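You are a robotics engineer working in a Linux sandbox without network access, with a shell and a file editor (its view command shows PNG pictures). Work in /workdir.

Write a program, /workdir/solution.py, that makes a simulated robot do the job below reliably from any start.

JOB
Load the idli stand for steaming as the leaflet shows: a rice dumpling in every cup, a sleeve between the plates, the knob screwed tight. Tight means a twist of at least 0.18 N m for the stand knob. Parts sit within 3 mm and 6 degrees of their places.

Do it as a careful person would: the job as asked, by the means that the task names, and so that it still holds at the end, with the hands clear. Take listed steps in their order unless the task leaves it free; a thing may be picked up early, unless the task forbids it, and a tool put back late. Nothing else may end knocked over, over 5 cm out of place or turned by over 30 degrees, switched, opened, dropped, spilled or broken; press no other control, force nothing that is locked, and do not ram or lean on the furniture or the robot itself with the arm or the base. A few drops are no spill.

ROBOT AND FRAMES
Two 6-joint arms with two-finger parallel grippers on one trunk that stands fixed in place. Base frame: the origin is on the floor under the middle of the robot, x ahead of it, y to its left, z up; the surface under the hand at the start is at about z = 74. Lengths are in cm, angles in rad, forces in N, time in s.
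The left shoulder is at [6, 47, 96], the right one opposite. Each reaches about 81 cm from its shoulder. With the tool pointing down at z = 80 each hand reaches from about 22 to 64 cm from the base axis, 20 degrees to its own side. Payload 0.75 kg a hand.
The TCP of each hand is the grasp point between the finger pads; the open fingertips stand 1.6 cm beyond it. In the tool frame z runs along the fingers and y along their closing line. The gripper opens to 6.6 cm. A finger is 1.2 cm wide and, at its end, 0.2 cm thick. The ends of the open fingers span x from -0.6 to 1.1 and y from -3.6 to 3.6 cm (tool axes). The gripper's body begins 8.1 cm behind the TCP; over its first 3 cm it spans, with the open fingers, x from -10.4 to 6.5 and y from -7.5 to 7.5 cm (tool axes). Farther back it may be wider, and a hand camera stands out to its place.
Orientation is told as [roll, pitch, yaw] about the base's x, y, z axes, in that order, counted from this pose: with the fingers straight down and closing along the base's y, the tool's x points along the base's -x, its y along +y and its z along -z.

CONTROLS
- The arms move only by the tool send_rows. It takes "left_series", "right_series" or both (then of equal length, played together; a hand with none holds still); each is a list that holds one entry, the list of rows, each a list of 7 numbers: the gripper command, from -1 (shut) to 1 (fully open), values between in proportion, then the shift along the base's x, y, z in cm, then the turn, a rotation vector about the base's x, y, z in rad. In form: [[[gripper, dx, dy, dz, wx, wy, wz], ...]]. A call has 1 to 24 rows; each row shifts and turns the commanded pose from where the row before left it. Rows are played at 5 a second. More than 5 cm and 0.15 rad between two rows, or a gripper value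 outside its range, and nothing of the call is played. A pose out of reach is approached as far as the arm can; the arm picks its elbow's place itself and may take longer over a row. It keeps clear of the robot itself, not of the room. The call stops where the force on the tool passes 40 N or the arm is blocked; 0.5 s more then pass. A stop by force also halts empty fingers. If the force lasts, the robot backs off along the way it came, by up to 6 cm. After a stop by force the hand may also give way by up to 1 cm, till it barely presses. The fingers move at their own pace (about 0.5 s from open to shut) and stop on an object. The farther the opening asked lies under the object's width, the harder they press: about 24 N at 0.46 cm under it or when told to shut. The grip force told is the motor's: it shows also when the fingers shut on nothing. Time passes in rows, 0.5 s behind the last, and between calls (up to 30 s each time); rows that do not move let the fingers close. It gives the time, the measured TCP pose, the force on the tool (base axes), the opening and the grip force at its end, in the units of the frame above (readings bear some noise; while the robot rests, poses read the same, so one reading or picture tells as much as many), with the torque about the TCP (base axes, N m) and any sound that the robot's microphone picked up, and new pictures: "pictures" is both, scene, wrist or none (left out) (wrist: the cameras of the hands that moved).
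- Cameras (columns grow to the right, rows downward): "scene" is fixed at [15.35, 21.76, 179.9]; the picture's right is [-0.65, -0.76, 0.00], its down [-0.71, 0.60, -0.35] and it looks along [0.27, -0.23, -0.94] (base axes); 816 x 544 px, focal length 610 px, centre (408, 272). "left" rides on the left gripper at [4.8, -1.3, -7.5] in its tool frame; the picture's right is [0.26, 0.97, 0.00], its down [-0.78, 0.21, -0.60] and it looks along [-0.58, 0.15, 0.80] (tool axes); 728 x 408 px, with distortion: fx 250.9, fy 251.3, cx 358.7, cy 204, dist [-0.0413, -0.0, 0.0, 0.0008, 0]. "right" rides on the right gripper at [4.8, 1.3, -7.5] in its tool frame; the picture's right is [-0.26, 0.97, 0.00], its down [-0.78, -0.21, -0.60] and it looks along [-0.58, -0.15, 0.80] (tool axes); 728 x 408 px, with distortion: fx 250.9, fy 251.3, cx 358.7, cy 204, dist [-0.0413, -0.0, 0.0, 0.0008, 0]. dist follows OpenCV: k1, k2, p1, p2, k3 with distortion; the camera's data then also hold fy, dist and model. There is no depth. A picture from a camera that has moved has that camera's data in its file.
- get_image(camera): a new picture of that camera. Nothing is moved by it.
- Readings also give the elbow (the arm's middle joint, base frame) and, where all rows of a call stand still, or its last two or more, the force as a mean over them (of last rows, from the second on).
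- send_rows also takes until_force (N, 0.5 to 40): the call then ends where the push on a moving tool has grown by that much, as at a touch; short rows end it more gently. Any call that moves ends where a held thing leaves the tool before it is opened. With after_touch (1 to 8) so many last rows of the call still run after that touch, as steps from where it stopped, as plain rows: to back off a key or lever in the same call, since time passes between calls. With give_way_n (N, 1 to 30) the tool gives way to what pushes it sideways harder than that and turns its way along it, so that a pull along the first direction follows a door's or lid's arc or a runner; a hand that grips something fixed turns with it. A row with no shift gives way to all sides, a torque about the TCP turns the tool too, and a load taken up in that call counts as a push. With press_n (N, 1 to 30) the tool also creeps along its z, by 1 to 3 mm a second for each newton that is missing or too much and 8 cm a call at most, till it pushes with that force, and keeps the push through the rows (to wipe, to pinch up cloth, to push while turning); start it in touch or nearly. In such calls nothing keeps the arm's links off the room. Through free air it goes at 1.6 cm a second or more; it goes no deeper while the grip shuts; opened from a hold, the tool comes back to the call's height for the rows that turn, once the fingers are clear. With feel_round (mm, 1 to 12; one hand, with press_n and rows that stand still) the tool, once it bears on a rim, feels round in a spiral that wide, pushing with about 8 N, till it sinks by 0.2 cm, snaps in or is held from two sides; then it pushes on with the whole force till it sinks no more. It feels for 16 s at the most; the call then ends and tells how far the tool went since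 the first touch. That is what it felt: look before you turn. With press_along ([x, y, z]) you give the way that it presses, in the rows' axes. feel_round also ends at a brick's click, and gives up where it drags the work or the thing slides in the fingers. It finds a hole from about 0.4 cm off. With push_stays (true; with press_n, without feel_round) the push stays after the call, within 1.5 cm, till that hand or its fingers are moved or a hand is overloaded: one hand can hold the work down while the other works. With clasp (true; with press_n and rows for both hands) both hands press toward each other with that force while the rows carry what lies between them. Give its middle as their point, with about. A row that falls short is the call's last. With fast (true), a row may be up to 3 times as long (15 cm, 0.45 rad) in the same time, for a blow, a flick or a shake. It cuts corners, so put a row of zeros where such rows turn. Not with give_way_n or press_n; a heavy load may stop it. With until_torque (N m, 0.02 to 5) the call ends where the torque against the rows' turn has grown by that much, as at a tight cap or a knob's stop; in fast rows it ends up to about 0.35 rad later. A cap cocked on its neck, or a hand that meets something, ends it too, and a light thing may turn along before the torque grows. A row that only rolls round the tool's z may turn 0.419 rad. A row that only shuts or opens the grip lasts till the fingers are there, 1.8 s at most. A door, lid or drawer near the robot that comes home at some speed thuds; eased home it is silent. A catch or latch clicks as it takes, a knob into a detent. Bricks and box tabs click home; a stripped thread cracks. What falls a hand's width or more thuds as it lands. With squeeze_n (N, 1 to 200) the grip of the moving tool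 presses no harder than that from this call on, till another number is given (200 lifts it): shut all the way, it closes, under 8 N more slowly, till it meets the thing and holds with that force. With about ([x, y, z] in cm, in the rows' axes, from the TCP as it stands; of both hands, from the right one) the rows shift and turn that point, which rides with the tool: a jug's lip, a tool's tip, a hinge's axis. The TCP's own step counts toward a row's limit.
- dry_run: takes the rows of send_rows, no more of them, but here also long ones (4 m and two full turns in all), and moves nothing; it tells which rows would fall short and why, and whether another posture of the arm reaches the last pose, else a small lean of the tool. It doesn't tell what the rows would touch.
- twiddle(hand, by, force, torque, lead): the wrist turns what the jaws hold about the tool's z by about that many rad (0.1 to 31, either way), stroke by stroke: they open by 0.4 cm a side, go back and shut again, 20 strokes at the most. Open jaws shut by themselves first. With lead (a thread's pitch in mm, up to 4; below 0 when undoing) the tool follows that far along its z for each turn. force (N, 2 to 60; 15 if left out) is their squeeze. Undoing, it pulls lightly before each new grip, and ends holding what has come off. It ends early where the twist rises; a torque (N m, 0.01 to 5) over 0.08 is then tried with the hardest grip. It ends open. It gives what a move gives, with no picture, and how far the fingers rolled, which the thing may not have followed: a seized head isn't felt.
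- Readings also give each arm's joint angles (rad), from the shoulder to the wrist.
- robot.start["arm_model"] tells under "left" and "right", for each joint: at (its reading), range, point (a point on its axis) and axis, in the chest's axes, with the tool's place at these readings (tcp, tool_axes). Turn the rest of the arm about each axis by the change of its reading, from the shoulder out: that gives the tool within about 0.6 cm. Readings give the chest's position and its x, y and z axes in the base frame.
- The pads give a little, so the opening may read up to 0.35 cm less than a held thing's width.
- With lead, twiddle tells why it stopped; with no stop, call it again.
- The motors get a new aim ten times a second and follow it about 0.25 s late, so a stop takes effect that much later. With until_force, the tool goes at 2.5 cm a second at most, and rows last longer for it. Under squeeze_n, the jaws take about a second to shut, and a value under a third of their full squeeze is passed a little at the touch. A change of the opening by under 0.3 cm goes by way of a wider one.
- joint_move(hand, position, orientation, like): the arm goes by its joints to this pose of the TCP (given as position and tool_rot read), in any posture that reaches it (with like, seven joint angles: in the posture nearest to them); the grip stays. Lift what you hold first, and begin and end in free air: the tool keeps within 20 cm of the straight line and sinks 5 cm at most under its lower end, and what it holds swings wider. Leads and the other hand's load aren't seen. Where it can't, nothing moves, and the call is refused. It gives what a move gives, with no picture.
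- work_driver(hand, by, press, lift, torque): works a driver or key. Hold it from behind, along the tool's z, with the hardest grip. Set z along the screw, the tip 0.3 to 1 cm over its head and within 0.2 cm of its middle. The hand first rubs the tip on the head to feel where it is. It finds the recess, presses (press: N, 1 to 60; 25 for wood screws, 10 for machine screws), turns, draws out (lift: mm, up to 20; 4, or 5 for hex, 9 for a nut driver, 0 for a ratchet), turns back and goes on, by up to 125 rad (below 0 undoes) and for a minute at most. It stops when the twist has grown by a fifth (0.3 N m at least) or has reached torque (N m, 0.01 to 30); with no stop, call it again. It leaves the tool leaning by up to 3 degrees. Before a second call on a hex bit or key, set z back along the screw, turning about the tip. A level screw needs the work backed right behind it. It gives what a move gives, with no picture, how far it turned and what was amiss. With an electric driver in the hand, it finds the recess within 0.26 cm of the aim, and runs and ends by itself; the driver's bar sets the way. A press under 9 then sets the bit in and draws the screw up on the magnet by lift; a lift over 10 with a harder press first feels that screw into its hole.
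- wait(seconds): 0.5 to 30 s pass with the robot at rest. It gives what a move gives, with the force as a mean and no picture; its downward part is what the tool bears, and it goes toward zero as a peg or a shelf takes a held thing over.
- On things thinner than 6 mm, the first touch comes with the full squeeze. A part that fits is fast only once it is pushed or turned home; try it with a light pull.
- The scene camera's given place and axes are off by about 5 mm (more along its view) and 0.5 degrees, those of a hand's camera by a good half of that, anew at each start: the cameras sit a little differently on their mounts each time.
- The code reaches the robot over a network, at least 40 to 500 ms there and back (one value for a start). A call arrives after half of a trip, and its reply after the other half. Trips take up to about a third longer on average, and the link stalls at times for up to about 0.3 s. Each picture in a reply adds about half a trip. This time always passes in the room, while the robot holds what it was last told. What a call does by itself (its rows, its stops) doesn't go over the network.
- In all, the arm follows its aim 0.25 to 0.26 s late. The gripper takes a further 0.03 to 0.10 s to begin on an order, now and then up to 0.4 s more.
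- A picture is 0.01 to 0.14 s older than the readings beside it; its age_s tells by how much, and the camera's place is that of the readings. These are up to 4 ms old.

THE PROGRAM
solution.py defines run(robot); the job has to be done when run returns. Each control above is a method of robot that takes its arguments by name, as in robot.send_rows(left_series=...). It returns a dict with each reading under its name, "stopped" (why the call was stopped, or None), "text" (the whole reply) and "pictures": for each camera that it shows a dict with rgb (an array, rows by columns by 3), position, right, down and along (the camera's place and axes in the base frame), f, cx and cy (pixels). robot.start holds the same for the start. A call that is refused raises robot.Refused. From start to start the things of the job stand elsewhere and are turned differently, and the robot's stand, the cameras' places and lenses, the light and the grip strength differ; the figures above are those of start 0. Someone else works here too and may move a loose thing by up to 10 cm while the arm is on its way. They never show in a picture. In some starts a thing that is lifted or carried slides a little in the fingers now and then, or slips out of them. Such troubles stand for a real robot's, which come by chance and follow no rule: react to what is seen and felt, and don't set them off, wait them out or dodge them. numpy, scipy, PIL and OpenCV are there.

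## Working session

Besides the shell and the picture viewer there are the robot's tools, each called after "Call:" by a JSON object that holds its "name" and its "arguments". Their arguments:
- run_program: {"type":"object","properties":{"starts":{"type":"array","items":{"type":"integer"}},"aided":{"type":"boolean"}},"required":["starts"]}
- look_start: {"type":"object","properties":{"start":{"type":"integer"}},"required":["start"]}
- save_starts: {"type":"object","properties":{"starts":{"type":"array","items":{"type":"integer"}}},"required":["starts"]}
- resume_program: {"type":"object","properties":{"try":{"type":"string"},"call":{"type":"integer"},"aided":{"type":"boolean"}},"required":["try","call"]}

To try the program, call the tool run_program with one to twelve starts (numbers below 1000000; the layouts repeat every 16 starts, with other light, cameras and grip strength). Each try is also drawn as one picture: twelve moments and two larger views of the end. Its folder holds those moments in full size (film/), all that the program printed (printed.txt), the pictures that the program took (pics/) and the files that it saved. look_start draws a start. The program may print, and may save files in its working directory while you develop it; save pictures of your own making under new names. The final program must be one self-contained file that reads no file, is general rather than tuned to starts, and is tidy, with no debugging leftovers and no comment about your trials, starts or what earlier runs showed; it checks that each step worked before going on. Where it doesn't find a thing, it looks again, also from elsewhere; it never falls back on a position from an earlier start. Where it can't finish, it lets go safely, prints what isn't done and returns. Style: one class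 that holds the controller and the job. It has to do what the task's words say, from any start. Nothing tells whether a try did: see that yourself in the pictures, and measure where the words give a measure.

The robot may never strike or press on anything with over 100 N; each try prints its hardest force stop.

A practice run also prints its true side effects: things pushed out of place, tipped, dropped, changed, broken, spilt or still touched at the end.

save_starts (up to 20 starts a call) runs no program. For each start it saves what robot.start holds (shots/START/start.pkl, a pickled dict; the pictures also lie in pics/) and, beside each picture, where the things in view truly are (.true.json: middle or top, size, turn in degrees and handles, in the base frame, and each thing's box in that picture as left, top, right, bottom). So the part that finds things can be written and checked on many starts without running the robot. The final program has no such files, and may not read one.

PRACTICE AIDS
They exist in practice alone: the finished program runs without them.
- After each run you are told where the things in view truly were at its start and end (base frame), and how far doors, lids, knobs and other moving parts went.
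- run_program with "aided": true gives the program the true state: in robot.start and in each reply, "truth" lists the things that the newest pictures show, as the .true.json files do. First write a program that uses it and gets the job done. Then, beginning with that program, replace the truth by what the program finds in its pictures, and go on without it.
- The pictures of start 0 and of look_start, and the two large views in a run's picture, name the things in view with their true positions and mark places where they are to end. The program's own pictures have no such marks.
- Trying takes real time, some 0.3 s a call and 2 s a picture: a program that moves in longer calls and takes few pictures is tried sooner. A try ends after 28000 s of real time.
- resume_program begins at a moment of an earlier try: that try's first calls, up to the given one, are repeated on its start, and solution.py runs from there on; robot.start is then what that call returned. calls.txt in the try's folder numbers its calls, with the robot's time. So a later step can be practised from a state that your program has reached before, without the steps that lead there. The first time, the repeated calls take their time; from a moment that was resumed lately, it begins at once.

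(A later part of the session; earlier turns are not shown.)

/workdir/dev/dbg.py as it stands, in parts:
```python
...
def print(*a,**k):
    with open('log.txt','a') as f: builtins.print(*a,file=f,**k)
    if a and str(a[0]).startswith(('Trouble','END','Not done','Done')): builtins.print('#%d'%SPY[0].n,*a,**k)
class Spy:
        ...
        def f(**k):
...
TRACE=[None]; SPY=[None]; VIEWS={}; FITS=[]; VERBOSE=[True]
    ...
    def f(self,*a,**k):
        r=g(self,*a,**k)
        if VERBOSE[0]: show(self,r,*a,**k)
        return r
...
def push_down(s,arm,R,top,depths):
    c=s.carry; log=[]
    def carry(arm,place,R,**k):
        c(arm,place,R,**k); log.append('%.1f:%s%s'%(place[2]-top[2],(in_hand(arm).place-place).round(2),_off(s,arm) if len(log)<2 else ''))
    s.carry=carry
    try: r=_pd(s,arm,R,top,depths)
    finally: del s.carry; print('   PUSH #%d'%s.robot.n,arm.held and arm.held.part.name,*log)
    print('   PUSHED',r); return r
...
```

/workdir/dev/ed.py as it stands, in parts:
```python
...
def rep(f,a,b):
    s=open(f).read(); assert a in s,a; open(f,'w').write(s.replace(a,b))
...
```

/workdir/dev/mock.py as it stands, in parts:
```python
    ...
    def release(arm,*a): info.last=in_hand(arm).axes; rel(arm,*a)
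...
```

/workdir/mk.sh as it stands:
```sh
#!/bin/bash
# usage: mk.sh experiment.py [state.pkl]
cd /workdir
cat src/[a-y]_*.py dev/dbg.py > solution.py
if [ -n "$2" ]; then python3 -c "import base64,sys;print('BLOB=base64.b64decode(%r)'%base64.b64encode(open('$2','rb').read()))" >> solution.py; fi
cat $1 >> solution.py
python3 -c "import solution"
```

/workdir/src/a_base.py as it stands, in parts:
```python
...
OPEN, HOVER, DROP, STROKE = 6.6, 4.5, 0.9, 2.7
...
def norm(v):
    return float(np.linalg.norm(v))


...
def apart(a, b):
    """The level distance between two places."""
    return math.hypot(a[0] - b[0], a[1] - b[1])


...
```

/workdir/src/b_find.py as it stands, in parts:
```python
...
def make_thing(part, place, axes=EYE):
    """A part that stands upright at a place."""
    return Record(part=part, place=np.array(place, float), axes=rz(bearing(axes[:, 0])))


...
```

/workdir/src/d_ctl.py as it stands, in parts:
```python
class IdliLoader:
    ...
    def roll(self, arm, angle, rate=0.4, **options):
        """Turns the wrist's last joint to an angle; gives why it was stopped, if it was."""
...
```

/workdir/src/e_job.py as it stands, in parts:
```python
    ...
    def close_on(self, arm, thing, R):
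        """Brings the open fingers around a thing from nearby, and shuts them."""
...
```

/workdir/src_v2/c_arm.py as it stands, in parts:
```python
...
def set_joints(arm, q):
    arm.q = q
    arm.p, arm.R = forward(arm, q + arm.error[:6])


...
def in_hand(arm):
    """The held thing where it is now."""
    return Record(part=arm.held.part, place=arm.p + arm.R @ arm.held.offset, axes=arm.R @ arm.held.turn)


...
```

```bash
cd /workdir && sed -n 1,270p src/e_job.py
```

```text
    # ------------------------------------------------------------ keeping track of the parts

    @property
    def stand(self):
        return next((t for t in self.loose if t.part is STAND), None)

    def missing(self, part):
        known = self.loose + self.stack + [arm.held for arm in self.arms if arm.held]
        return part.count - sum(t.part is part for t in known)

    def forget(self, thing):
        self.loose = [t for t in self.loose if t is not thing]

    def note(self, view, parts):
        """Adds what a picture shows of the parts whose places are not known."""
        for part in parts:
            for f in survey(view, part, TABLE if part is STAND else BOARD) if self.missing(part) else []:
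                taken = any(apart(f.place, t.place) < t.part.radius + 0.6 * part.radius for t in self.loose)
                doubted = sum(t.part is part and apart(f.place, t.place) < 1.5 for t in self.misses) > 1
                near = norm(f.place - view.position) < (32 if part.radius < DUMPLING_RADIUS else 200)
                if self.missing(part) and near and f.place[0] < 71 and not taken and not doubted:
                    self.loose.append(make_thing(part, (*f.place[:2], TABLE) if part is STAND else f.place, f.axes))

    def take_stock(self):
        """Looks over the table with both arms out of the way."""
        for arm in self.arms:
            self.park(arm)
        view = self.overview()
        if self.stack:
            found = locate(view, PLATE, self.on_stand(PLATE)[-1].place, 11)
            if found and apart(found.place, self.stand.place) > 1.5:
                self.shift_stand(found.place)
        view = hide(view, [hull for t in self.stack for hull in hulls_of(t)])
        self.loose = [t for t in self.loose if t.part in (SLEEVE, KNOB)
                      or visible(view, trace(view, t.part.rough, t.place, t.axes)[1]).mean() < 0.7]
        self.note(view, (STAND, PLATE, DUMPLING))

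    def seek(self, part):
        """The loose parts of a kind; if none is known, the hands' cameras search the table."""
        spots = [(self.right, x, y) for x, y in ((62, -20), (60, -8), (60, -32), (46, -12), (44, -32), (30, -18))]
        spots += [(self.left, x, y) for x, y in ((50, 34), (56, 14), (40, 12), (30, 20))]
        for arm, x, y in spots[::-1] if part in (STAND, PLATE) else spots:
            if any(t.part is part for t in self.loose):
                break
            self.park(self.other(arm))
            for view in self.views(arm, vec(x, y, BOARD), 35, 13, (25, -25)):
                self.note(hide(view, [hull for t in self.stack for hull in hulls_of(t)]),
                          (STAND, PLATE, DUMPLING, KNOB, SLEEVE))
        found = [t for t in self.loose if t.part is part]
        if not found:
            raise RuntimeError(f"no {part.name} is to be seen")
        return found

    # ------------------------------------------------------------ taking and leaving

    def ease(self, arm, thing, R):
        """How well the hand gets at a thing with this attitude; below 0 where it doesn't."""
        p = grasp_point(thing, R)
        path = [joints_for(arm, p + shift, R) for shift in (0, -2 * R[:, 2], -HOVER * R[:, 2], 3 * UP)]
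        if any(q is None for q in path):
            return -9.0
        posts = self.posts(but=thing)
        posts = posts[posts[:, 3] + posts[:, 4] > thing.place[2] + thing.part.grasp]
        gap = min(gap_to_posts(arm_balls(arm, q, thing.part.width + 1.6), posts) for q in path)
        posture = (min(min(q[4] for q in path), 0.7) + min(path[0][2] - ELBOW_BEND, 0.8)
                   + 5 * min(arm.limits[1][1] - path[0][1], 0.1))
        return gap - 0.2 if gap < 0.2 else min(gap, 1.3) + posture - 0.1 * abs(path[0][3]) - 0.1 * abs(path[0][5])

    def best_attitude(self, arm, thing, tilts, turns=range(-90, 91, 15)):
        """The easiest attitude for a thing, with its ease."""
        options = [attitude(bearing(thing.place - arm.shoulder) + deg(turn), deg(tilt))
                   for tilt in tilts for turn in turns]
        return max(((self.ease(arm, thing, R), R) for R in options), key=lambda option: option[0])

    def close_on(self, arm, thing, R):
        """Brings the open fingers around a thing from nearby, and shuts them."""
        p = grasp_point(thing, R)
        self.move(arm, p - 2.5 * R[:, 2], R)
        self.move(arm, p, R, speed=5.0, within=0.15, relax=True)
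        self.grip(arm, 0, squeeze_n=thing.part.squeeze)
        arm.gripped = max(arm.width, thing.part.width - 0.3)
        if abs(arm.width - thing.part.width + 0.1) > 0.4:
            raise RuntimeError(f"the {thing.part.name} was not gripped well")

    def take(self, arm, thing, R):
        """Picks up a loose thing with this attitude."""
        part = thing.part
        self.park(self.other(arm))
        self.grip(arm, min(part.width + 2.2, 5.3))
        self.travel(arm, grasp_point(thing, R) - HOVER * R[:, 2], R)
        found = locate(self.look(arm), part, thing.place, 1.6, 0.9)
        if found is None:
            self.misses.append(thing)
            self.forget(thing)
            raise RuntimeError(f"the {part.name} is not where it was")
        vars(thing).update(vars(make_thing(part, found.place, found.axes)))
        self.close_on(arm, thing, R)
        self.forget(thing)
        hold(arm, thing)
        arm.held.offset[1] = 0
        if part is STAND and apart(thing.place, arm.shoulder) > 50:
            self.carry(arm, vec(min(thing.place[0], 44), thing.place[1], thing.place[2] + 1.2), R, learn=False)
        self.carry(arm, np.r_[in_hand(arm).place[:2], thing.place[2] + 3], R, speed=6.0, within=0.8)

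    def inspect(self, arm):
        """Measures how the held part sits in the fingers, in which it may have swung; gives the picture."""
        view, held = self.look(arm), in_hand(arm)
        pivot = held.place + held.part.grasp * held.axes[:, 2]
        lean, swings = (0.06, (0, 5, -5, 10, -10, 15, -15)) if held.part is PLATE else (0.04, (0, 10, -10))
        for swing in (rot(deg(angle) * arm.R[:, 1]) for angle in swings):
            found = locate(view, held.part, pivot + swing @ (held.place - pivot), 0.6, 0.8, lean, swing @ held.axes)
            if found:
                hold(arm, found)
                break
        return view

    def carry(self, arm, place, R, **options):
        """Moves the held thing straight to a place nearby."""
        self.move(arm, place - R @ arm.held.offset, R, **options)

    def release(self, arm, spare=1.6):
        """Opens the fingers and draws them back along their length."""
        arm.held, arm.load = None, 0.0
        self.grip(arm, min(arm.width + spare, OPEN))
        self.move(arm, arm.p - HOVER * arm.R[:, 2], arm.R, speed=6.0)

    def lower(self, arm, place, R, first=1.0):
        """Lets the held thing down over a place, in small steps from the height first on, till it rests."""
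        self.carry(arm, place + first * UP, R, speed=4.0)
        for height in np.arange(first - 0.4, -2.1, -0.4):
            self.carry(arm, place + height * UP, R, speed=4.0, learn=False)
            if in_hand(arm).place[2] - place[2] - height > 0.35 + 0.04 * arm.load:
                arm.load = 0.0
                self.move(arm, arm.p, arm.R, learn=False, relax=True)
                return
        raise RuntimeError(f"the {arm.held.part.name} finds nothing to rest on")

    def set_aside(self, arm):
        """Puts the held thing on a free patch of the table; gives it."""
        part, tilt = arm.held.part, math.acos(min(-arm.held.turn[2, 2], 1))
        spots = [make_thing(part, (x, arm.sign * y, TABLE)) for x in (30, 33, 27) for y in (22, 28, 34)]
        spot = max(spots, key=lambda s: min([apart(s.place, t.place) - t.part.radius - part.radius
                                             for t in self.loose] + [5]))
        R = self.best_attitude(arm, spot, [math.degrees(tilt)])[1]
        self.travel(arm, spot.place + 3 * UP - R @ arm.held.offset, R)
        self.lower(arm, spot.place, R, first=2.5 if part is STAND else 1.0)
        self.loose.append(make_thing(part, spot.place, in_hand(arm).axes))
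        self.release(arm)
        return self.loose[-1]

    # ------------------------------------------------------------ what is on the stand

    def on_stand(self, part):
        return [t for t in self.stack if t.part is part]

    def rod_top(self):
        return self.stand.place + ROD_TOP * UP

    def seat(self):
        """Where the next part comes to rest on the rod."""
        height = COLLAR_TOP + HUB_TOP * len(self.on_stand(PLATE)) + SLEEVE_TOP * len(self.on_stand(SLEEVE))
        return self.stand.place + height * UP

    def shift_stand(self, place):
        shift = np.r_[(place - self.stand.place)[:2], 0]
        for t in self.stack + [self.stand]:
            t.place = t.place + shift

    def cups(self):
        """Where dumplings sit in the upper plate, the farthest from the right arm first."""
        plate = self.on_stand(PLATE)[-1]
        return sorted((plate.place + plate.axes @ cup + CUP_FLOOR * UP for cup in cup_places()),
                      key=lambda cup: -apart(cup, self.right.shoulder))

    def upper_load(self):
        """The parts that are on the upper plate."""
        return [t for t in self.stack if t.place[2] > self.on_stand(PLATE)[-1].place[2]]

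    def empty_cups(self):
        return [cup for cup in self.cups() if all(apart(cup, t.place) > 2.5 for t in self.upper_load())]

    def wanted_yaw(self, below):
        """The turn of a plate: the lowest has no cup behind the rod for the right hand, the others are staggered."""
        if not below:
            return bearing(self.stand.place - self.right.shoulder) + TAU / 8
        yaws = [bearing(t.axes[:, 0]) + (len(below) - k) * TAU / 8 for k, t in enumerate(below)]
        return yaws[0] + np.mean([wrap(yaw - yaws[0], TAU / 4) for yaw in yaws])

    def stagger_error(self):
        """How far the upper plate is turned from sitting staggered on those below."""
        *below, plate = self.on_stand(PLATE)
        return wrap(bearing(plate.axes[:, 0]) - self.wanted_yaw(below), TAU / 4) if below else 0.0

    def measure_plate(self, view, reach):
        """Finds the upper plate in a picture and notes its turn and the stand's place; None if unseen."""
        plate = self.on_stand(PLATE)[-1]
        hands = [in_hand(arm) for arm in self.arms if arm.held]
        view = hide(view, [hull for t in self.upper_load() + hands for hull in hulls_of(t)])
        tries = (locate(view, PLATE, plate.place, reach, 0.5, 0.01, axes) for axes in (plate.axes, None))
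        found = max((f for f in tries if f and abs(f.place[2] - plate.place[2]) < 1),
                    key=lambda f: f.quality, default=None)
        if found:
            self.shift_stand(found.place)
            turn = rz(wrap(bearing(found.axes[:, 0]) - bearing(plate.axes[:, 0]), TAU / 4))
            for t in self.upper_load() + [plate]:
                t.place, t.axes = plate.place + turn @ (t.place - plate.place), turn @ t.axes
        return found

    def sits(self, view, part, place, rise):
        """The part if it is seen at a place; rise is how much too high this picture shows things."""
        reach, play = 0.5 if part is DUMPLING else 0.15, 0.4 * (part is KNOB)
        found = locate(view, part, place + (rise + play) * UP, reach, 0.15 + play)
        if found and apart(found.place, place) < reach + 0.15 and abs(found.place[2] - place[2] - rise - play) < 0.3 + play:
            return make_thing(part, found.place - rise * UP if part is KNOB else place)
        return None

    def review(self, *expected):
        """Looks at the stand, from more sides if need be, and notes what is on its upper plate."""
        self.park(self.left)
        self.stack += expected
        seen, measured = [], False
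        for view in self.views(self.right, self.seat() - 1.5 * UP, 32, 18, (-35, 35, 0)):
            if len(self.on_stand(PLATE)) == len(self.on_stand(SLEEVE)):
                found = locate(view, PLATE, self.seat(), 2.0, 0.6)
                if found and abs(found.place[2] - self.seat()[2]) < 1:
                    self.stack.append(make_thing(PLATE, self.seat(), found.axes))
            if not self.stack:
                found = locate(view, STAND, self.stand.place, 2.0, 0.6)
                if found:
                    return self.shift_stand(found.place)
                continue
            found, plate = self.measure_plate(view, 2.0), self.on_stand(PLATE)[-1]
            if found is None:
                continue
            measured = True
            rise = found.place[2] - plate.place[2]
            places = [(DUMPLING, cup) for cup in self.cups()]
            places.append((SLEEVE if len(self.on_stand(PLATE)) < PLATE.count else KNOB, plate.place + HUB_TOP * UP))
            sitting = [self.sits(view, part, place, rise) for part, place in places
                       if all(apart(place, t.place) > 2.5 for t in seen)]
            seen += [t for t in sitting if t]
            doubtful = [t for t in self.upper_load() if all(apart(t.place, s.place) > 2.5 for s in seen)]
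            if not doubtful:
                break
        if not measured:
            raise RuntimeError("the stand is not where it was")
        self.stack = [t for t in self.stack if t.place[2] <= plate.place[2]] + seen
        if doubtful:
            raise RuntimeError(f"a {doubtful[0].part.name} is not seen in its place")

    # ------------------------------------------------------------ putting parts on the rod

    def find_stand(self, arm):
        """Measures the held part, and the upper plate beyond it; gives how much too high things show."""
        found = self.measure_plate(self.inspect(arm), 1.2)
        if found is None:
            raise RuntimeError("the stand is not where it was")
        return found.place[2] - self.on_stand(PLATE)[-1].place[2]

    def watch_plate(self, arm):
        """The level shift that brings the held plate over the rod, as the other hand sees it from two sides."""
        top, held, sides, offsets = self.rod_top(), in_hand(arm), [], []
        for view in self.views(self.other(arm), top - 0.5 * UP, 56, 14, (-35, 35, 0, -50, 50)):
            found = locate(view, PLATE, held.place, 0.9, 0.5, 0.01, held.axes, lenient=True)
            rod = found and locate_rod(hide(view, hulls_of(found)), self.stand.place, self.seat()[2] - TABLE)
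            if rod:
                sides.append(heading(bearing(top - view.position) + TAU / 4)[:2])
                offsets.append(sides[-1] @ (rod.place - found.place)[:2])
                if len(sides) > 1 and np.linalg.svd(sides)[1][1] > 0.5:
```

```bash
cd /workdir && sed -n 270,520p src/e_job.py
```

```text
                if len(sides) > 1 and np.linalg.svd(sides)[1][1] > 0.5:
                    return np.r_[np.linalg.lstsq(np.array(sides), offsets, rcond=None)[0], 0]
        raise RuntimeError("the rod's end is not to be seen from two sides")

    def hover(self, arm, R, back=0.0):
        """Brings the held part above the rod, or so much short of it."""
        place = self.rod_top() + 2.5 * UP - back * heading(bearing(R[:, 2]))
        self.travel(arm, place - R @ arm.held.offset, R)

    def aim_plate(self, arm, R):
        """Holds a plate level and rightly turned over the rod; gives the rod's top and the attitude."""
        self.hover(arm, R)
        self.inspect(arm)
        yaw = bearing(in_hand(arm).axes[:, 0])
        R = rz(yaw + wrap(self.wanted_yaw(self.on_stand(PLATE)) - yaw, TAU / 4)) @ arm.held.turn.T
        self.carry(arm, self.rod_top() + 1.8 * UP, R, speed=5.0, within=0.2, relax=True)
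        return np.r_[(in_hand(arm).place + self.watch_plate(arm))[:2], self.rod_top()[2]], R

    def aim_sleeve(self, arm, R):
        """Holds a sleeve upright over the rod; gives the rod's top and the attitude."""
        self.hover(arm, R, back=7.0)
        rise = self.find_stand(arm)
        R = rz(bearing((R @ arm.held.turn)[:, 0])) @ arm.held.turn.T
        self.carry(arm, self.rod_top() + 1.6 * UP, R, speed=5.0, within=0.2, relax=True)
        rod = locate_rod(self.inspect(arm), self.stand.place, self.seat()[2] - TABLE)
        if rod is None or apart(rod.place, self.stand.place) > 0.6:
            raise RuntimeError("the rod is not where it was")
        return rod.place + rise * UP, R

    def push_down(self, arm, R, top, depths):
        """Slides the held part down the rod to these depths below its top; False where it sticks."""
        self.carry(arm, top + 0.6 * UP, R, speed=2.0, within=0.1)
        for depth in depths:
            self.carry(arm, top - depth * UP, R, speed=1.5 if depth < 2 else 4.0, learn=False)
            if in_hand(arm).place[2] > top[2] - depth + (0.6 if depth < 1.2 else 0.9):
                return False
        return True

    def nudges(self, R):
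        """The small shifts with which a part is tried on the rod, one after the other."""
        along = bearing(R[:, 2] - R[:, 0])
        return [0 * UP] + [0.16 * heading(along + deg(angle)) for angle in (0, 180, 90, -90)] + [0 * UP]

    def slide_on(self, arm, R, aim):
        """Puts the held part on the rod and down on the stack."""
        for nudge in self.nudges(R):
            top, R = aim(arm, R)
            way = self.rod_top()[2] - self.seat()[2] + 0.1
            if self.push_down(arm, R, top + nudge, [1.0, *np.linspace(1.8, way, int(way / 3) + 2)]):
                return self.release(arm)
            self.carry(arm, top + 2.5 * UP, R, speed=4.0, learn=False)
        raise RuntimeError(f"the {arm.held.part.name} does not go on the rod")

    def start_thread(self, arm, top, R):
        """Sets the held knob on the rod and gives it a first turn; True if a light pull then finds it fast."""
        if not self.push_down(arm, R, top, [1.0]) or in_hand(arm).place[2] > top[2] - 0.35:
            return False
        if self.roll(arm, STROKE):
            raise RuntimeError("the knob's first turn was stopped")
        before = arm.p
        self.move(arm, before + 0.8 * UP, arm.R, speed=2.0, learn=False)
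        fast = arm.p[2] < before[2] + 0.4
        self.move(arm, before, arm.R, speed=2.0, learn=False, relax=True)
        return fast

    def regrip(self, arm, angle, place):
        """Lets go of the knob, turns the wrist back to an angle and grips again with the tool at a place."""
        self.grip(arm, KNOB.width + 1.0)
        self.roll(arm, angle)
        self.move(arm, place, arm.R, speed=2.0, learn=False, relax=True)
        self.grip(arm, 0)
        if abs(arm.width - KNOB.width) > 0.4:
            raise RuntimeError("the knob was not gripped well")

    # ------------------------------------------------------------ the steps of the job

    def bring_stand(self):
        """Carries the stand by its rod to where both arms reach it."""
        arm, stand = self.left, self.seek(STAND)[0]
        self.take(arm, stand, self.best_attitude(arm, stand, [48], (-30, -40, -20, 30))[1])
        for place in (vec(SITE[0] + 1, stand.place[1], TABLE), SITE):
            R = attitude(bearing(place - arm.shoulder) - deg(30), deg(48))
            self.travel(arm, place + 3 * UP - R @ arm.held.offset, R)
            self.carry(arm, place + 3 * UP, R, within=0.6)
        self.lower(arm, SITE, R, first=2.5)
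        self.loose.append(make_thing(STAND, SITE))
        self.release(arm, 3.0)
        self.review()

    def add_plate(self):
        """Holds a plate by two flats of its eight-sided hub, so that its turn in the hand stays."""
        arm, count = self.left, len(self.on_stand(PLATE))
        plate = min(self.seek(PLATE), key=lambda t: apart(t.place, arm.shoulder))
        wanted, handy = self.wanted_yaw(self.on_stand(PLATE)), bearing(self.stand.place - arm.shoulder) - deg(40)
        last = handy + wrap(wanted + TAU / 16 - handy, TAU / 8)
        first = last + bearing(plate.axes[:, 0]) - wanted - bearing(plate.place - arm.shoulder)
        turn = math.degrees(wrap(first + deg(40), TAU / 4)) - 40
        options = [self.best_attitude(arm, plate, [40], [turn + quarter]) for quarter in (0, 90, -90)]
        self.take(arm, plate, next((R for ease, R in options if ease > 1), options[0][1]))
        self.slide_on(arm, attitude(last, deg(40)), self.aim_plate)
        self.review()
        if len(self.on_stand(PLATE)) == count:
            raise RuntimeError("the plate is not seen on the stand")

    def add_dumpling(self):
        arm, seat = self.right, make_thing(DUMPLING, self.empty_cups()[0] + DROP * UP)
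        leaving = {tilt: self.best_attitude(arm, seat, [tilt], range(-120, 121, 10)) for tilt in (12, 20, 28, 36)}
        for dumpling in sorted(self.seek(DUMPLING), key=lambda t: -t.place[0]):
            taking = {tilt: self.best_attitude(arm, dumpling, [tilt]) for tilt in leaving}
            tilt = max(leaving, key=lambda t: min(taking[t][0], leaving[t][0]) - 0.005 * t)
            if min(taking[tilt][0], leaving[tilt][0]) > 0:
                break
        else:
            raise RuntimeError("no dumpling is within reach")
        self.take(arm, dumpling, taking[tilt][1])
        R = leaving[tilt][1]
        self.travel(arm, seat.place + 3 * UP - R @ arm.held.offset, R)
        rise = self.find_stand(arm)
        cup = min(self.cups(), key=lambda cup: apart(cup, seat.place))
        self.carry(arm, cup + (rise + DROP) * UP, R, speed=5.0, within=0.15, relax=True)
        self.release(arm, 0.9)
        self.stack.append(make_thing(DUMPLING, cup))
        if not self.empty_cups() or not self.sits(self.look(arm), DUMPLING, cup, rise):
            self.review()

    def turn_plate(self):
        """Turns the upper plate on the rod by its hub till it sits staggered."""
        arm, plate, error = self.right, self.on_stand(PLATE)[-1], self.stagger_error()
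        own = bearing(plate.place - arm.shoulder)
        R = attitude(own + wrap(bearing(plate.axes[:, 0]) + TAU / 16 - own, TAU / 8), 0)
        self.grip(arm, PLATE.width + 1.2)
        self.travel(arm, grasp_point(plate, R) + HOVER * UP, R)
        found = self.measure_plate(self.look(arm), 1.0)
        if found is None:
            raise RuntimeError("the plate is not where it was")
        self.close_on(arm, found, R)
        self.move(arm, arm.p, rz(-error) @ arm.R, learn=False, relax=True)
        self.release(arm, 1.2)
        self.review()

    def add_sleeve(self):
        arm = self.right
        options = [(self.best_attitude(arm, t, [42, 45, 48, 51, 54]), t) for t in self.seek(SLEEVE)]
        (_, R), sleeve = max(options, key=lambda option: option[0][0])
        self.take(arm, sleeve, R)
        R = attitude(bearing(self.stand.place - arm.shoulder) + deg(28), math.acos(-R[2, 2]))
        self.slide_on(arm, R, self.aim_sleeve)
        self.review(make_thing(SLEEVE, self.seat()))

    def add_knob(self):
        arm, knob = self.right, self.seek(KNOB)[0]
        if self.best_attitude(arm, knob, [0])[0] < 0:
            self.take(arm, knob, self.best_attitude(arm, knob, [25, 35, 45])[1])
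            knob = self.set_aside(arm)
        self.take(arm, knob, self.best_attitude(arm, knob, [0])[1])
        R = attitude(bearing(self.stand.place - arm.shoulder) + deg(75), 0)
        for nudge in self.nudges(R):
            self.hover(arm, R)
            self.carry(arm, self.rod_top() + 1.2 * UP, R, speed=5.0, within=0.2, relax=True)
            rise = self.find_stand(arm)
            if self.start_thread(arm, self.rod_top() + rise * UP + nudge, R):
                self.stack.append(make_thing(KNOB, self.rod_top() - 0.65 * UP))
                return self.release(arm, 1.0)
            self.carry(arm, self.rod_top() + 2.5 * UP, arm.R, speed=4.0, learn=False)
        raise RuntimeError("the knob does not go on the rod")

    def tighten(self):
        """Screws the knob down stroke by stroke, then tight while pressing so that the stand stays."""
        arm, knob = self.right, self.on_stand(KNOB)[0]
        R = attitude(bearing(self.stand.place - arm.shoulder), 0)
        self.grip(arm, KNOB.width + 1.0)
        self.travel(arm, grasp_point(knob, R) + HOVER * UP, R)
        if self.measure_plate(self.look(arm), 1.2) is None:
            raise RuntimeError("the stand is not where it was")
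        self.close_on(arm, knob, R)
        while not self.roll(arm, STROKE, until_torque=0.12):
            knob.place[2] -= PITCH * 2 * STROKE / TAU
            if knob.place[2] < self.seat()[2] - 0.8:
                raise RuntimeError("the knob does not draw down")
            self.regrip(arm, -STROKE, grasp_point(make_thing(KNOB, np.maximum(knob.place, self.seat())), R))
        self.regrip(arm, min(arm.q[5], 0.8), grasp_point(make_thing(KNOB, self.seat()), R))
        arm.load = -14.0
        self.move(arm, arm.p, arm.R, learn=False, relax=True)
        stopped = self.roll(arm, arm.command[5] + 1.6, rate=0.07, until_torque=TIGHT)
        arm.load = 0.0
        self.move(arm, arm.p, arm.R, learn=False, relax=True)
        self.release(arm, 1.2)
        self.jump(arm, arm.q)
        self.review()
        self.tight = "torque" in (stopped or "") and self.on_stand(KNOB)[0].place[2] < self.seat()[2] + 0.35
        if not self.tight:
            raise RuntimeError("the knob is not tight yet")

    # ------------------------------------------------------------ the job

    def next_step(self):
        """The leaflet's next step, judged by what is on the stand; None when all is done."""
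        plates = len(self.on_stand(PLATE))
        if not plates and (self.stand is None or apart(self.stand.place, SITE) > 2.5):
            return self.bring_stand
        if plates == len(self.on_stand(SLEEVE)):
            return self.add_plate
        if self.empty_cups():
            return self.add_dumpling
        if self.on_stand(KNOB):
            return None if self.tight else self.tighten
        if abs(self.stagger_error()) > deg(2.5):
            return self.turn_plate
        return self.add_sleeve if plates < PLATE.count else self.add_knob

    def free(self, arm):
        """Brings a hand that met with trouble into free air, and puts down what it holds."""
        self.call("wait", seconds=0.5)
        if arm.held and arm.width < 0.78 * arm.gripped:
            arm.held, arm.load = None, 0.0
        if arm.held:
            at = in_hand(arm).place
            on_rod = self.stand and apart(at, self.stand.place) < 1.5
            way = max(TABLE + ROD_TOP + 1.5 - at[2] if on_rod else 0, 1.5) * UP
        else:
            self.grip(arm, max(arm.opening, min(arm.gripped + 1.5, OPEN)))
            way = -HOVER * arm.R[:, 2] * (self.gaps(arm, [arm.q])[0] < 3 or arm.p[2] < 85)
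        if arm.adrift:
            count = int(norm(way)) + 1
            self.send(arm, [np.r_[way / count, 0, 0, 0]] * count)
            self.jump(arm, arm.q)
        elif norm(way):
            self.move(arm, arm.p + way, arm.R, speed=5.0, learn=False)
        if arm.held:
            self.set_aside(arm)

    def recover(self):
        """After trouble: frees the hands, and looks anew at the table and the stand."""
        for arm in self.arms:
            self.free(arm)
        self.take_stock()
        if self.stack or self.next_step() != self.bring_stand:
            self.review()

    def work(self):
        """Does step after step; gives up when troubles keep it from getting on."""
        troubles, step, most = 0, self.next_step(), 0
        while step and troubles < 10:
            try:
                step()
                step = self.next_step()
            except (RuntimeError, self.robot.Refused) as trouble:
                print(f"Trouble: {trouble}.")
                troubles, step = troubles + 1, self.recover
            if len(self.stack) > most:
                troubles, most = 0, len(self.stack)
```

```bash
cd /workdir && cat dev/dbg.py dev/e6.py dev/mock.py dev/e11.py dev/show.py dev/ed.py
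```

```text
import pickle, traceback, time, os, zlib, base64
np.set_printoptions(precision=2,suppress=True,linewidth=200)
import builtins
def print(*a,**k):
    with open('log.txt','a') as f: builtins.print(*a,file=f,**k)
    if a and str(a[0]).startswith(('Trouble','END','Not done','Done')): builtins.print('#%d'%SPY[0].n,*a,**k)
class Spy:
    def __init__(s,robot,n=0): s.r=robot; s.start=robot.start; s.Refused=robot.Refused; s.truth=robot.start.get('truth'); s.n=n; s.t=0; s.last=robot.start; s.tt={}
    def __getattr__(s,name):
        def f(**k):
            o=getattr(s.r,name)(**k); s.n+=1; s.t=o.get('time',s.t)
            if 'left_position' in o: s.last=o
            if 'truth' in o: s.truth=o['truth']
            extra=[l for l in o['text'].split('\n') if not l.startswith(('time','left_','right_','chest','taken','left joints allow','right joints allow','truth','stops so far'))]
            if o.get('stopped') or extra: print('  #%d %s'%(s.n,name),o.get('stopped'),extra)
            for t in s.truth or []:
                c=t['centre']
                if t['name'] in('idli plate','idli stand') and apart(c,SITE)<2.5 and c[2]<87.6:
                    key=(t['name'],round(c[2])); old=s.tt.get(key)
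                    if old and (abs(wrap(t['yaw']-old[2],360))>=2 or apart(c,old)>=0.2): print('   SHIFT #%d'%s.n,key,old,'->',(*c[:2],t['yaw']),[f.name for f in traceback.extract_stack() if f.name not in('f','send','call','play','follow','move','run')][-3:]); old=None
                    if not old: s.tt[key]=(*c[:2],t['yaw'])
            if o.get('stopped') and 'left the tool' in o['stopped']: print('   SLIP',s.t,o['left_position'],o['right_position'])
            if TRACE[0] and name!='get_image':
                a,w=TRACE[0]; print('      #%d t=%.1f'%(s.n,s.t),o[a+'_position'],'w',o[a+'_grip_width'],o[a+'_finger_force'],'F',o[a+'_ft_force'],[(*t['centre'],t['yaw'],t['tilt']) for t in s.truth or [] if any(x in t['name'] for x in w) and apart(t['centre'],o[a+'_position'])<7])
            return o
        return f
TRACE=[None]; SPY=[None]; VIEWS={}; FITS=[]; VERBOSE=[True]
def tr(job,name,near=None): return [(*t['centre'],t['yaw'],t['tilt']) for t in job.robot.truth or [] if name in t['name'] and (near is None or apart(t['centre'],near)<9)]
_mv=make_view
def make_view(picture,position,axes):
    v=_mv(picture,position,axes); v.n=SPY[0].n if SPY[0] else 0
    VIEWS[v.n]=(dict({k:picture[k] for k in picture if k!='rgb'},png=cv2.imencode('.png',picture['rgb'])[1]),position,axes); return v
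def _log(view,name,guess,f,extra=()):
    FITS.append((view.n,name,guess,f and (f.place,f.axes,f.quality,f.seen),np.packbits(view.hidden),extra))
    if VERBOSE[0]: print('    #%d %s'%(view.n,name),guess,f and ('d',(f.place-guess).round(2).tolist(),'q %.2f seen %.2f'%(f.quality,f.seen),np.degrees(rotvec(f.axes)).round(1).tolist()))
_loc=locate
def locate(view,part,guess,*a,**k):
    f=_loc(view,part,guess,*a,**k); _log(view,part.name,guess.copy(),f,(a,k)); return f
_rod=locate_rod
def locate_rod(view,foot,low):
    f=_rod(view,foot,low)
    if f: f.axes,f.seen=EYE,0
    _log(view,'rod',foot+ROD_TOP*UP,f,low); return f
def _wrap(name,show):
    g=getattr(IdliLoader,name)
    def f(self,*a,**k):
        r=g(self,*a,**k)
        if VERBOSE[0]: show(self,r,*a,**k)
        return r
    setattr(IdliLoader,name,f)
def _mvshow(s,r,arm,p,R,**k):
    if k.get('speed',8)<=5 and VERBOSE[0]>1: print('    #%d move'%s.robot.n,arm.name[0],p,'err',arm.p-p,np.degrees(rotvec(arm.R@R.T)).round(1),'F',s.robot.last[arm.name+'_ft_force'],'w',arm.width)
_wrap('move',_mvshow)
def _off(s,arm):
    st=tr(s,'idli stand'); return [vec(*t[:2])-st[0][:2] for t in tr(s,arm.held.part.name,SITE) if t[2]>90 and st and t[2]<97 and (arm.held.part is not PLATE or t[2]>91)]
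_pd=IdliLoader.push_down
def push_down(s,arm,R,top,depths):
    c=s.carry; log=[]
    def carry(arm,place,R,**k):
        c(arm,place,R,**k); log.append('%.1f:%s%s'%(place[2]-top[2],(in_hand(arm).place-place).round(2),_off(s,arm) if len(log)<2 else ''))
    s.carry=carry
    try: r=_pd(s,arm,R,top,depths)
    finally: del s.carry; print('   PUSH #%d'%s.robot.n,arm.held and arm.held.part.name,*log)
    print('   PUSHED',r); return r
IdliLoader.push_down=push_down
_wrap('roll',lambda s,r,arm,a,**k:print('   roll #%d %.2f'%(s.robot.n,arm.q[5]),arm.p,'M',s.robot.last['right_torque'][2],'F',s.robot.last['right_ft_force'],r,tr(s,'knob'),tr(s,'idli stand')))
_wrap('start_thread',lambda s,r,*a:print('   thread',r))
_wrap('take',lambda s,r,arm,t,R:print('   took t=%.1f'%s.robot.t,t.part.name,t.place,'yaw %.0f tilt %.0f'%(np.degrees(bearing(R[:,2])),np.degrees(math.acos(-R[2,2]))),'w',arm.width,tr(s,t.part.name,t.place)))
PARTS={p.name:p for p in (STAND,PLATE,DUMPLING,SLEEVE,KNOB)}
def _enc(t): return t and dict(vars(t),part=t.part.name)
def _dec(t): return t and Record(**dict(t,part=PARTS[t['part']]))
def state(x):
    return pickle.dumps(dict(n=x.robot.n,arms=[dict(vars(a),held=_enc(a.held)) for a in x.arms],scene_error=x.scene_error,tight=x.tight,**{k:[_enc(t) for t in getattr(x,k)] for k in ('loose','stack','misses')}))
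def restore(robot,blob):
    d=pickle.loads(blob); x=object.__new__(IdliLoader); x.robot=SPY[0]=Spy(robot,d['n']); x.scene_error=d['scene_error']; x.tight=d.get('tight',False)
    x.arms=x.left,x.right=tuple(Record(**dict(a,held=_dec(a['held']))) for a in d['arms'])
    for k in ('loose','stack','misses'): setattr(x,k,[_dec(t) for t in d[k]])
    return x
def mark(x,label):
    print('== #%d t=%.0f %s'%(x.robot.n,x.robot.t,label)); open('state_%d.pkl'%x.robot.n,'wb').write(state(x))
def dump(): pickle.dump((VIEWS,FITS),open('fits.pkl','wb'))

def tall(x): return [(t['name'].split()[-1][:5],*t['centre'],t['yaw'],t['tilt']) for t in x.robot.truth or [] if apart(t['centre'],SITE)<9]
def _step(name):
    g=getattr(IdliLoader,name)
    def f(self):
        mark(self,name)
        try: g(self)
        finally: print('T',tall(self))
    f.__name__=name; setattr(IdliLoader,name,f)
for _n in 'bring_stand add_plate add_dumpling turn_plate add_sleeve add_knob tighten recover'.split():
    if hasattr(IdliLoader,_n): _step(_n)
def run(robot):
    r=SPY[0]=Spy(robot); x=IdliLoader(r); L,R=x.arms; VERBOSE[0]=1
    try:
        for a in x.arms: x.jump(a,joints_for(a,*x.rest_pose(a)))
        x.calibrate()
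        x.take_stock()
        x.work()
        mark(x,'end')
    except Exception as e: print('END',[f.name for f in traceback.extract_tb(e.__traceback__)],repr(e))
    dump()
# planning check with an ideal arm and ideal eyes
import sys; sys.path.insert(0,'/workdir/dev')
import u2; from u2 import *
import traceback
def world(s):
    st=pickle.load(open(f'/workdir/shots/{s}/start.pkl','rb')); T={}
    for c in ('scene','left','right'):
        for t in json.load(open(f'/workdir/shots/{s}/pics/000_{c}.true.json'))['things']: T[tuple(t['centre'])]=t
    W=[]
    for t in T.values():
        for p in (STAND,PLATE,DUMPLING,SLEEVE,KNOB):
            if p.name in t['name'].split()[-1]: W.append(make_thing(p,(*t['centre'][:2],t['foot_top_z'][0]),rz(deg(t['yaw']-45))))
    sl=[t.place for t in W if t.part is SLEEVE]; ds=[t.place for t in W if t.part is DUMPLING]
    y0=max(d[1] for d in ds)
    for x in (56.8,50.3,43.7):
        for k in range(4):
            p=vec(x,y0-1-6.4*k,BOARD)
            if sum(t.part is DUMPLING for t in W)<12 and all(apart(p,t.place)>4.8 for t in W): W.append(make_thing(DUMPLING,p))
    if not any(t.part is KNOB for t in W): W.append(make_thing(KNOB,(65,min(p[1] for p in sl)-6.5,BOARD)))
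    return st,W
def test(s,verbose=False):
    st,W=world(s); u2.measure_mount=lambda v:(np.zeros(3),.1)
    x=IdliLoader(Record(start=st,Refused=KeyError)); info=Record(gap=9,len=0,where='')
    def play(arm,path,speed,**k):
        info.len+=len(timed(arm,path,speed))/5+.7
        if speed>10:
            g=x.gaps(arm,path).min()
            if g<info.gap: info.gap,info.where=g,info.step
        set_joints(arm,path[-1]); return True
    def grip(arm,o,**k): arm.opening=o; arm.width=o if o else info.part.width-.08
    take=x.take
    def take2(arm,t,R):
        info.part=t.part; e=x.ease(arm,t,R)
        if e<.8 or verbose: print('   ease',info.step,t.part.name,t.place,round(e,2),'yaw %.0f tilt %.0f'%(np.degrees(bearing(R[:,2])),np.degrees(math.acos(-R[2,2]))))
        take(arm,t,R)
    def lower(arm,place,R,first=1): x.move(arm,place-R@arm.held.offset,R)
    trav=x.travel
    def travel(arm,p,R):
        try: trav(arm,p,R)
        except RuntimeError:
            g=joints_for(arm,p,R); o=x.other(arm); print('   travel',arm.p,arm.q,'->',p,'yaw %.0f tilt %.0f'%(np.degrees(bearing(R[:,2])),np.degrees(math.acos(-R[2,2]))),g,inverse(arm,p,R),g is not None and (x.gaps(arm,[arm.q,g]),gap_to_posts(arm_balls(arm,g),x.posts())),'other',o.p); raise
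    x.travel=travel
    x.play,x.grip,x.take,x.lower=play,grip,take2,lower
    x.look=lambda arm:Record(position=camera_pose(arm,arm.q,arm.error)[0]); u2.hide=lambda v,b:v
    info.await_plate=False
    u2.locate=lambda view,part,guess,reach,height=0,lean=0,axes=None,lenient=0:None if part is PLATE and reach==2 and height==.6 and not info.await_plate else (reach==2 and setattr(info,'await_plate',False)) or Record(part=part,place=guess.copy(),axes=axes if axes is not None else info.axes(guess,part),quality=1)
    def axes(g,part):
        n=[t for t in W if t.part is part and apart(t.place,g)<1]
        return n[0].axes if n else info.last
    info.axes=axes; rel=x.release
    def release(arm,*a): info.last=in_hand(arm).axes; rel(arm,*a)
    x.release=release; info.last=EYE
    u2.locate_rod=lambda v,f,l:Record(place=f+ROD_TOP*UP)
    x.call=lambda *a,**k:dict(text='',stopped=None); x.send=lambda *a,**k:dict(text='',stopped=None)
    for a in x.arms: set_joints(a,joints_for(a,*x.rest_pose(a)))
    x.loose=list(W); t0=time.time(); x.sits=lambda v,part,place,rise:any(t.part is part and norm(t.place-place)<.5 for t in x.stack)
    try:
        while x.next_step():
            info.step=x.next_step().__name__+str(len(x.stack))
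            if 'tight' in info.step: break
            if 'add_plate' in info.step: info.await_plate=True
            x.next_step()()
    except Exception as e: print('  FAIL',info.step,[f.name for f in traceback.extract_tb(e.__traceback__)][1:],repr(e))
    print(s,'gap %.2f'%info.gap,info.where,'time %.0f cpu %.0f'%(info.len,time.time()-t0))
if __name__=='__main__':
    for s in eval(sys.argv[1]): test(s,len(sys.argv)>2)
def run(robot):
    x=restore(robot,BLOB); L,R=x.arms; VERBOSE[0]=1; arm=R
    x.stack.pop()
    def T(l):
        o=x.robot.last; a=tall(x)
        print(l,'#%d t=%.1f'%(x.robot.n,o['time']),arm.p,'q5 %.3f/%.3f'%(arm.q[5],arm.command[5]),'w',arm.width,'F',o['right_ft_force'],'M',o['right_torque'][2],[t[1:] for t in a if t[0] in('knob','stand')],[t[4] for t in a if t[0]=='plate'])
    def roll(to,rate=0.4,**k):
        by=to-arm.command[5]; n=int(abs(by)/rate)+1; ax=forward(arm,arm.command)[1][:,2]
        o=x.send(arm,[np.r_[0,0,0,ax*by/n]]*n,**k)
        if o['stopped']: arm.command=arm.q.copy()
        else: arm.command=np.r_[arm.command[:5],to]
        return o['stopped']
    try:
        A=attitude(bearing(x.stand.place - arm.shoulder), 0)
        x.look(L); T('start'); print([t['name'] for t in x.robot.truth])
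        x.carry(arm,x.rod_top()+0.6*UP,A,speed=2.0,within=0.1); T('over')
        for h in (0.2,-0.2,-0.6,-0.8):
            x.carry(arm,x.rod_top()+h*UP,A,speed=1.5,learn=False); T('down %.1f %s'%(h,in_hand(arm).place))
        p0=arm.p.copy(); arm.held=None; arm.load=0
        for k in range(14):
            s=roll(2.7,until_torque=0.12); T('stroke %d'%k)
            if s: break
            x.grip(arm,4.0); roll(-2.7); T('   back')
            p0[2]-=0.08
            q=joints_for(arm,np.r_[p0],arm.R)
            x.move(arm,p0,arm.R,speed=2.0,learn=False,relax=True); x.grip(arm,0); T('   shut')
        x.look(L); mark(x,'snug')
        for k in range(8):
            if arm.command[5]>2.9: break
            roll(arm.command[5]+0.06); T('tight %d'%k)
        x.look(L)
    except Exception as e: print('END',[f.name for f in traceback.extract_tb(e.__traceback__)],repr(e))
    dump()
import sys; sys.path.insert(0,'/workdir/dev')
from u2 import *
import u2
PARTS={p.name:p for p in (STAND,PLATE,DUMPLING,SLEEVE,KNOB)}
def load(run):
    V,F=pickle.load(open(f'/workdir/runs/{run}/fits.pkl','rb')); return V,F
def view_of(V,n,hidden=None):
    pic,pos,ax=V[n]; pic=dict(pic,rgb=cv2.imdecode(pic['png'],1)); v=make_view(pic,pos,ax)
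    if hidden is not None: v.hidden=np.unpackbits(hidden)[:v.hidden.size].reshape(v.hidden.shape)
    return v
def overlay(V,F,n,k=1,r=None):
    fs=[f for f in F if f[0]==n]; v=view_of(V,n); im=cv2.resize(rgb_of(v),None,fx=k,fy=k,interpolation=cv2.INTER_CUBIC); im=(255*(im/255.)**.8).astype(np.uint8); c=None
    for _,name,guess,f,hid,extra in fs:
        v=view_of(V,n,hid)
        ol=(lambda eye:flanks(ROD_RADIUS,extra-ROD_TOP+.3,-.1,40,eye)) if name=='rod' else PARTS[name].outline
        if f: draw(v,ol,f[0],f[1],im,k=k)
        else: draw(v,ol,guess,EYE,im,col=(0,255,0),k=k)
        c=(f[0] if f else guess)+(0 if name=='rod' else 1)*UP
    if r and c is not None: im=crop(im,v,c,r,k).copy()
    cv2.putText(im,str(n),(4,18),0,.6,(0,255,255),2); return im
if __name__=='__main__':
    V,F=load(sys.argv[1]); ns=[int(a) for a in sys.argv[2].split(',')]; k=float(sys.argv[3]) if len(sys.argv)>3 else 1; r=int(sys.argv[4]) if len(sys.argv)>4 else None
    ims=[overlay(V,F,n,k,r) for n in ns]; h=max(i.shape[0] for i in ims); w=max(i.shape[1] for i in ims)
    ims=[cv2.copyMakeBorder(i,0,h-i.shape[0],0,w-i.shape[1],0) for i in ims]
    cv2.imwrite('/workdir/dev/a.png',grid(ims,max(1,min(len(ims),1650//w))))
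def sub(f,a,b,new):
    s=open(f).read(); i=s.index(a); j=s.index(b,i) if b else len(s); open(f,'w').write(s[:i]+new+s[j:])
def rep(f,a,b):
    s=open(f).read(); assert a in s,a; open(f,'w').write(s.replace(a,b))
A,B,C,D,J='src/a_base.py','src/b_find.py','src/c_arm.py','src/d_ctl.py','src/e_job.py'
```

```bash
cd /workdir && cat dev/u2.py | head -30 && python3 - <<'E'
import sys; sys.path.insert(0,'dev')
from ed import *
rep('dev/mock.py',"x.sits=lambda v,part,place,rise:any(t.part is part and norm(t.place-place)<.5 for t in x.stack)","x.sits=lambda v,part,place,rise:next((make_thing(part,place) for t in x.stack if t.part is part and apart(t.place,place)<.5 and abs(t.place[2]-place[2])<.9),None)\n    def roll(arm,angle,rate=.4,**k):\n        if verbose: print('   roll',arm.q[5].round(2),angle)\n        set_joints(arm,np.r_[arm.q[:5],angle]); arm.command=arm.q; info.rolls+=1\n        return 'torque' if k and info.rolls>12 else None\n    info.rolls=0; x.roll=roll; x.jump=lambda *a:None\n    def st(arm,top,R): x.push_down(arm,R,top,[.65]); roll(arm,STROKE); return True\n    x.start_thread=st")
rep('dev/mock.py',"            if 'tight' in info.step: break\n","")
rep('dev/mock.py',"set_joints(arm,path[-1]); return True","set_joints(arm,path[-1]); arm.command=arm.q; return True")
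E
time python3 dev/mock.py "[0]" v
```

```text
import sys,os,pickle,json,time,glob
sys.path.insert(0,'/workdir/dev')
exec(compile(''.join(open(_f).read() for _f in sorted(glob.glob('/workdir/src/[a-y]_*.py'))),'src','exec'))
from plot import panel,grid
np.set_printoptions(precision=2,suppress=True,linewidth=200)
def rgb_of(view): return (cv2.cvtColor(view.lab/np.float32([1,1.6,1.6]),cv2.COLOR_Lab2BGR)*255).clip(0,255).astype(np.uint8)
def draw(view,outline,c,A,im=None,col=(0,0,255),k=1):
    if im is None: im=cv2.resize(rgb_of(view),None,fx=k,fy=k,interpolation=cv2.INTER_CUBIC)
    px=trace(view,outline,np.array(c,float),A)[1]; ok=visible(view,px)
    for u,o in zip(px,ok):
        if np.abs(u).max()<2000: cv2.circle(im,tuple(int(round(v)) for v in (u+.5)*k-.5),1 if k>1 else 0,col if o else (255,128,0),-1)
    return im
def crop(im,view,c,r,k=1):
    u=((project(view,np.array(c,float))+.5)*k).astype(int); r=int(r*k)
    return cv2.copyMakeBorder(im,2000,2000,2000,2000,0)[2000+u[1]-r:2000+u[1]+r,2000+u[0]-r:2000+u[0]+r]
   ease bring_stand0 stand [52.9  3.6 74. ] 3.06 yaw -83 tilt 48
   ease add_plate0 plate [48.5 42.5 74.9] 2.97 yaw -67 tilt 40
   ease add_dumpling1 dumpling [ 56.8 -28.5  74.9] 3.26 yaw 35 tilt 12
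   ease add_dumpling2 dumpling [ 56.8 -34.9  74.9] 3.3 yaw 13 tilt 12
   ease add_dumpling3 dumpling [ 56.6 -21.   74.9] 3.3 yaw 27 tilt 12
   ease add_dumpling4 dumpling [ 55.6 -14.7  74.9] 3.3 yaw 33 tilt 12
   ease add_sleeve5 sleeve [ 63.8 -14.6  74.9] 2.99 yaw -1 tilt 42
   ease add_plate6 plate [48.5 25.5 74.9] 3.0 yaw -96 tilt 40
   ease add_dumpling7 dumpling [ 51.4 -34.1  74.9] 3.17 yaw -29 tilt 12
   ease add_dumpling8 dumpling [ 50.5 -27.8  74.9] 3.23 yaw 23 tilt 12
   ease add_dumpling9 dumpling [ 50.1 -21.4  74.9] 3.29 yaw 30 tilt 12
   ease add_dumpling10 dumpling [ 49.1 -15.   74.9] 3.3 yaw 37 tilt 12
   ease add_sleeve11 sleeve [ 64.  -20.4  74.9] 3.06 yaw -20 tilt 42
   ease add_plate12 plate [62.7 34.  74.9] 2.68 yaw -33 tilt 40
   ease add_dumpling13 dumpling [ 44.9 -34.5  74.9] 3.1 yaw -57 tilt 12
   ease add_dumpling14 dumpling [ 44.  -28.1  74.9] 3.12 yaw -34 tilt 12
   ease add_dumpling15 dumpling [ 43.6 -21.7  74.9] 3.16 yaw 34 tilt 12
   ease add_dumpling16 dumpling [ 42.7 -15.4  74.9] 3.23 yaw 41 tilt 12
   ease add_knob17 knob [ 65.  -26.9  74.9] 3.26 yaw 19 tilt 25
   ease add_knob17 knob [ 30. -22.  74.] 3.22 yaw 0 tilt 0
   roll -1.31 2.7
   roll 0.0 2.7
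   roll 2.7 -2.7
   roll -2.7 2.7
   roll 2.7 -2.7
   roll -2.7 2.7
   roll 2.7 -2.7
   roll -2.7 2.7
   roll 2.7 -2.7
   roll -2.7 2.7
   roll 2.7 -2.7
   roll -2.7 2.7
   roll 2.7 -2.7
   roll -2.7 2.7
   roll 2.7 0.8
   roll 0.8 2.4
  FAIL tighten18 ['tighten', 'release', 'in_hand'] AttributeError("'NoneType' object has no attribute 'part'")
0 gap 1.26 add_dumpling3 time 493 cpu 5
real	0m5.695s
user	0m5.806s
sys	0m0.056s
```

```bash
cd /workdir && python3 - <<'E'
import sys; sys.path.insert(0,'dev')
from ed import *
rep('dev/mock.py',"def release(arm,*a): info.last=in_hand(arm).axes; rel(arm,*a)","def release(arm,*a): info.last=in_hand(arm).axes if arm.held else info.last; rel(arm,*a)")
rep('dev/mock.py',"x.call=lambda","x.close0=x.close_on\n    def close_on(arm,t,R): info.part=t.part; x.close0(arm,t,R)\n    x.close_on=close_on\n    x.call=lambda")
E
(python3 dev/mock.py "range(8)" > /tmp/m1.txt &  python3 dev/mock.py "range(8,16)" > /tmp/m2.txt; wait); cat /tmp/m1.txt /tmp/m2.txt
```

```text
0 gap 1.26 add_dumpling3 time 499 cpu 5
1 gap 1.26 add_dumpling3 time 497 cpu 4
2 gap 1.26 add_dumpling3 time 499 cpu 4
3 gap 1.26 add_dumpling4 time 496 cpu 4
4 gap 1.26 add_dumpling3 time 497 cpu 4
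5 gap 1.28 add_dumpling2 time 497 cpu 3
6 gap 1.26 add_dumpling4 time 494 cpu 4
7 gap 1.26 add_dumpling3 time 497 cpu 4
8 gap 1.26 add_dumpling3 time 500 cpu 5
9 gap 1.26 add_dumpling4 time 498 cpu 5
10 gap 1.26 add_dumpling3 time 497 cpu 4
11 gap 1.26 add_dumpling4 time 497 cpu 4
12 gap 1.26 add_dumpling3 time 496 cpu 4
13 gap 1.26 add_dumpling3 time 503 cpu 4
14 gap 1.26 add_dumpling3 time 494 cpu 4
15 gap 1.26 add_dumpling3 time 499 cpu 4
```

```bash
cd /workdir && python3 - <<'E'
import sys; sys.path.insert(0,'dev')
from ed import *
rep('dev/dbg.py',"        def f(**k):\n            o=getattr","        def f(**k):\n            if s.t>CAP[0]: raise TimeoutError('cap')\n            o=getattr")
rep('dev/dbg.py',"TRACE=[None];","CAP=[1350]; TRACE=[None];")
E
./mk.sh dev/e6.py
```

```text
(no output)
```

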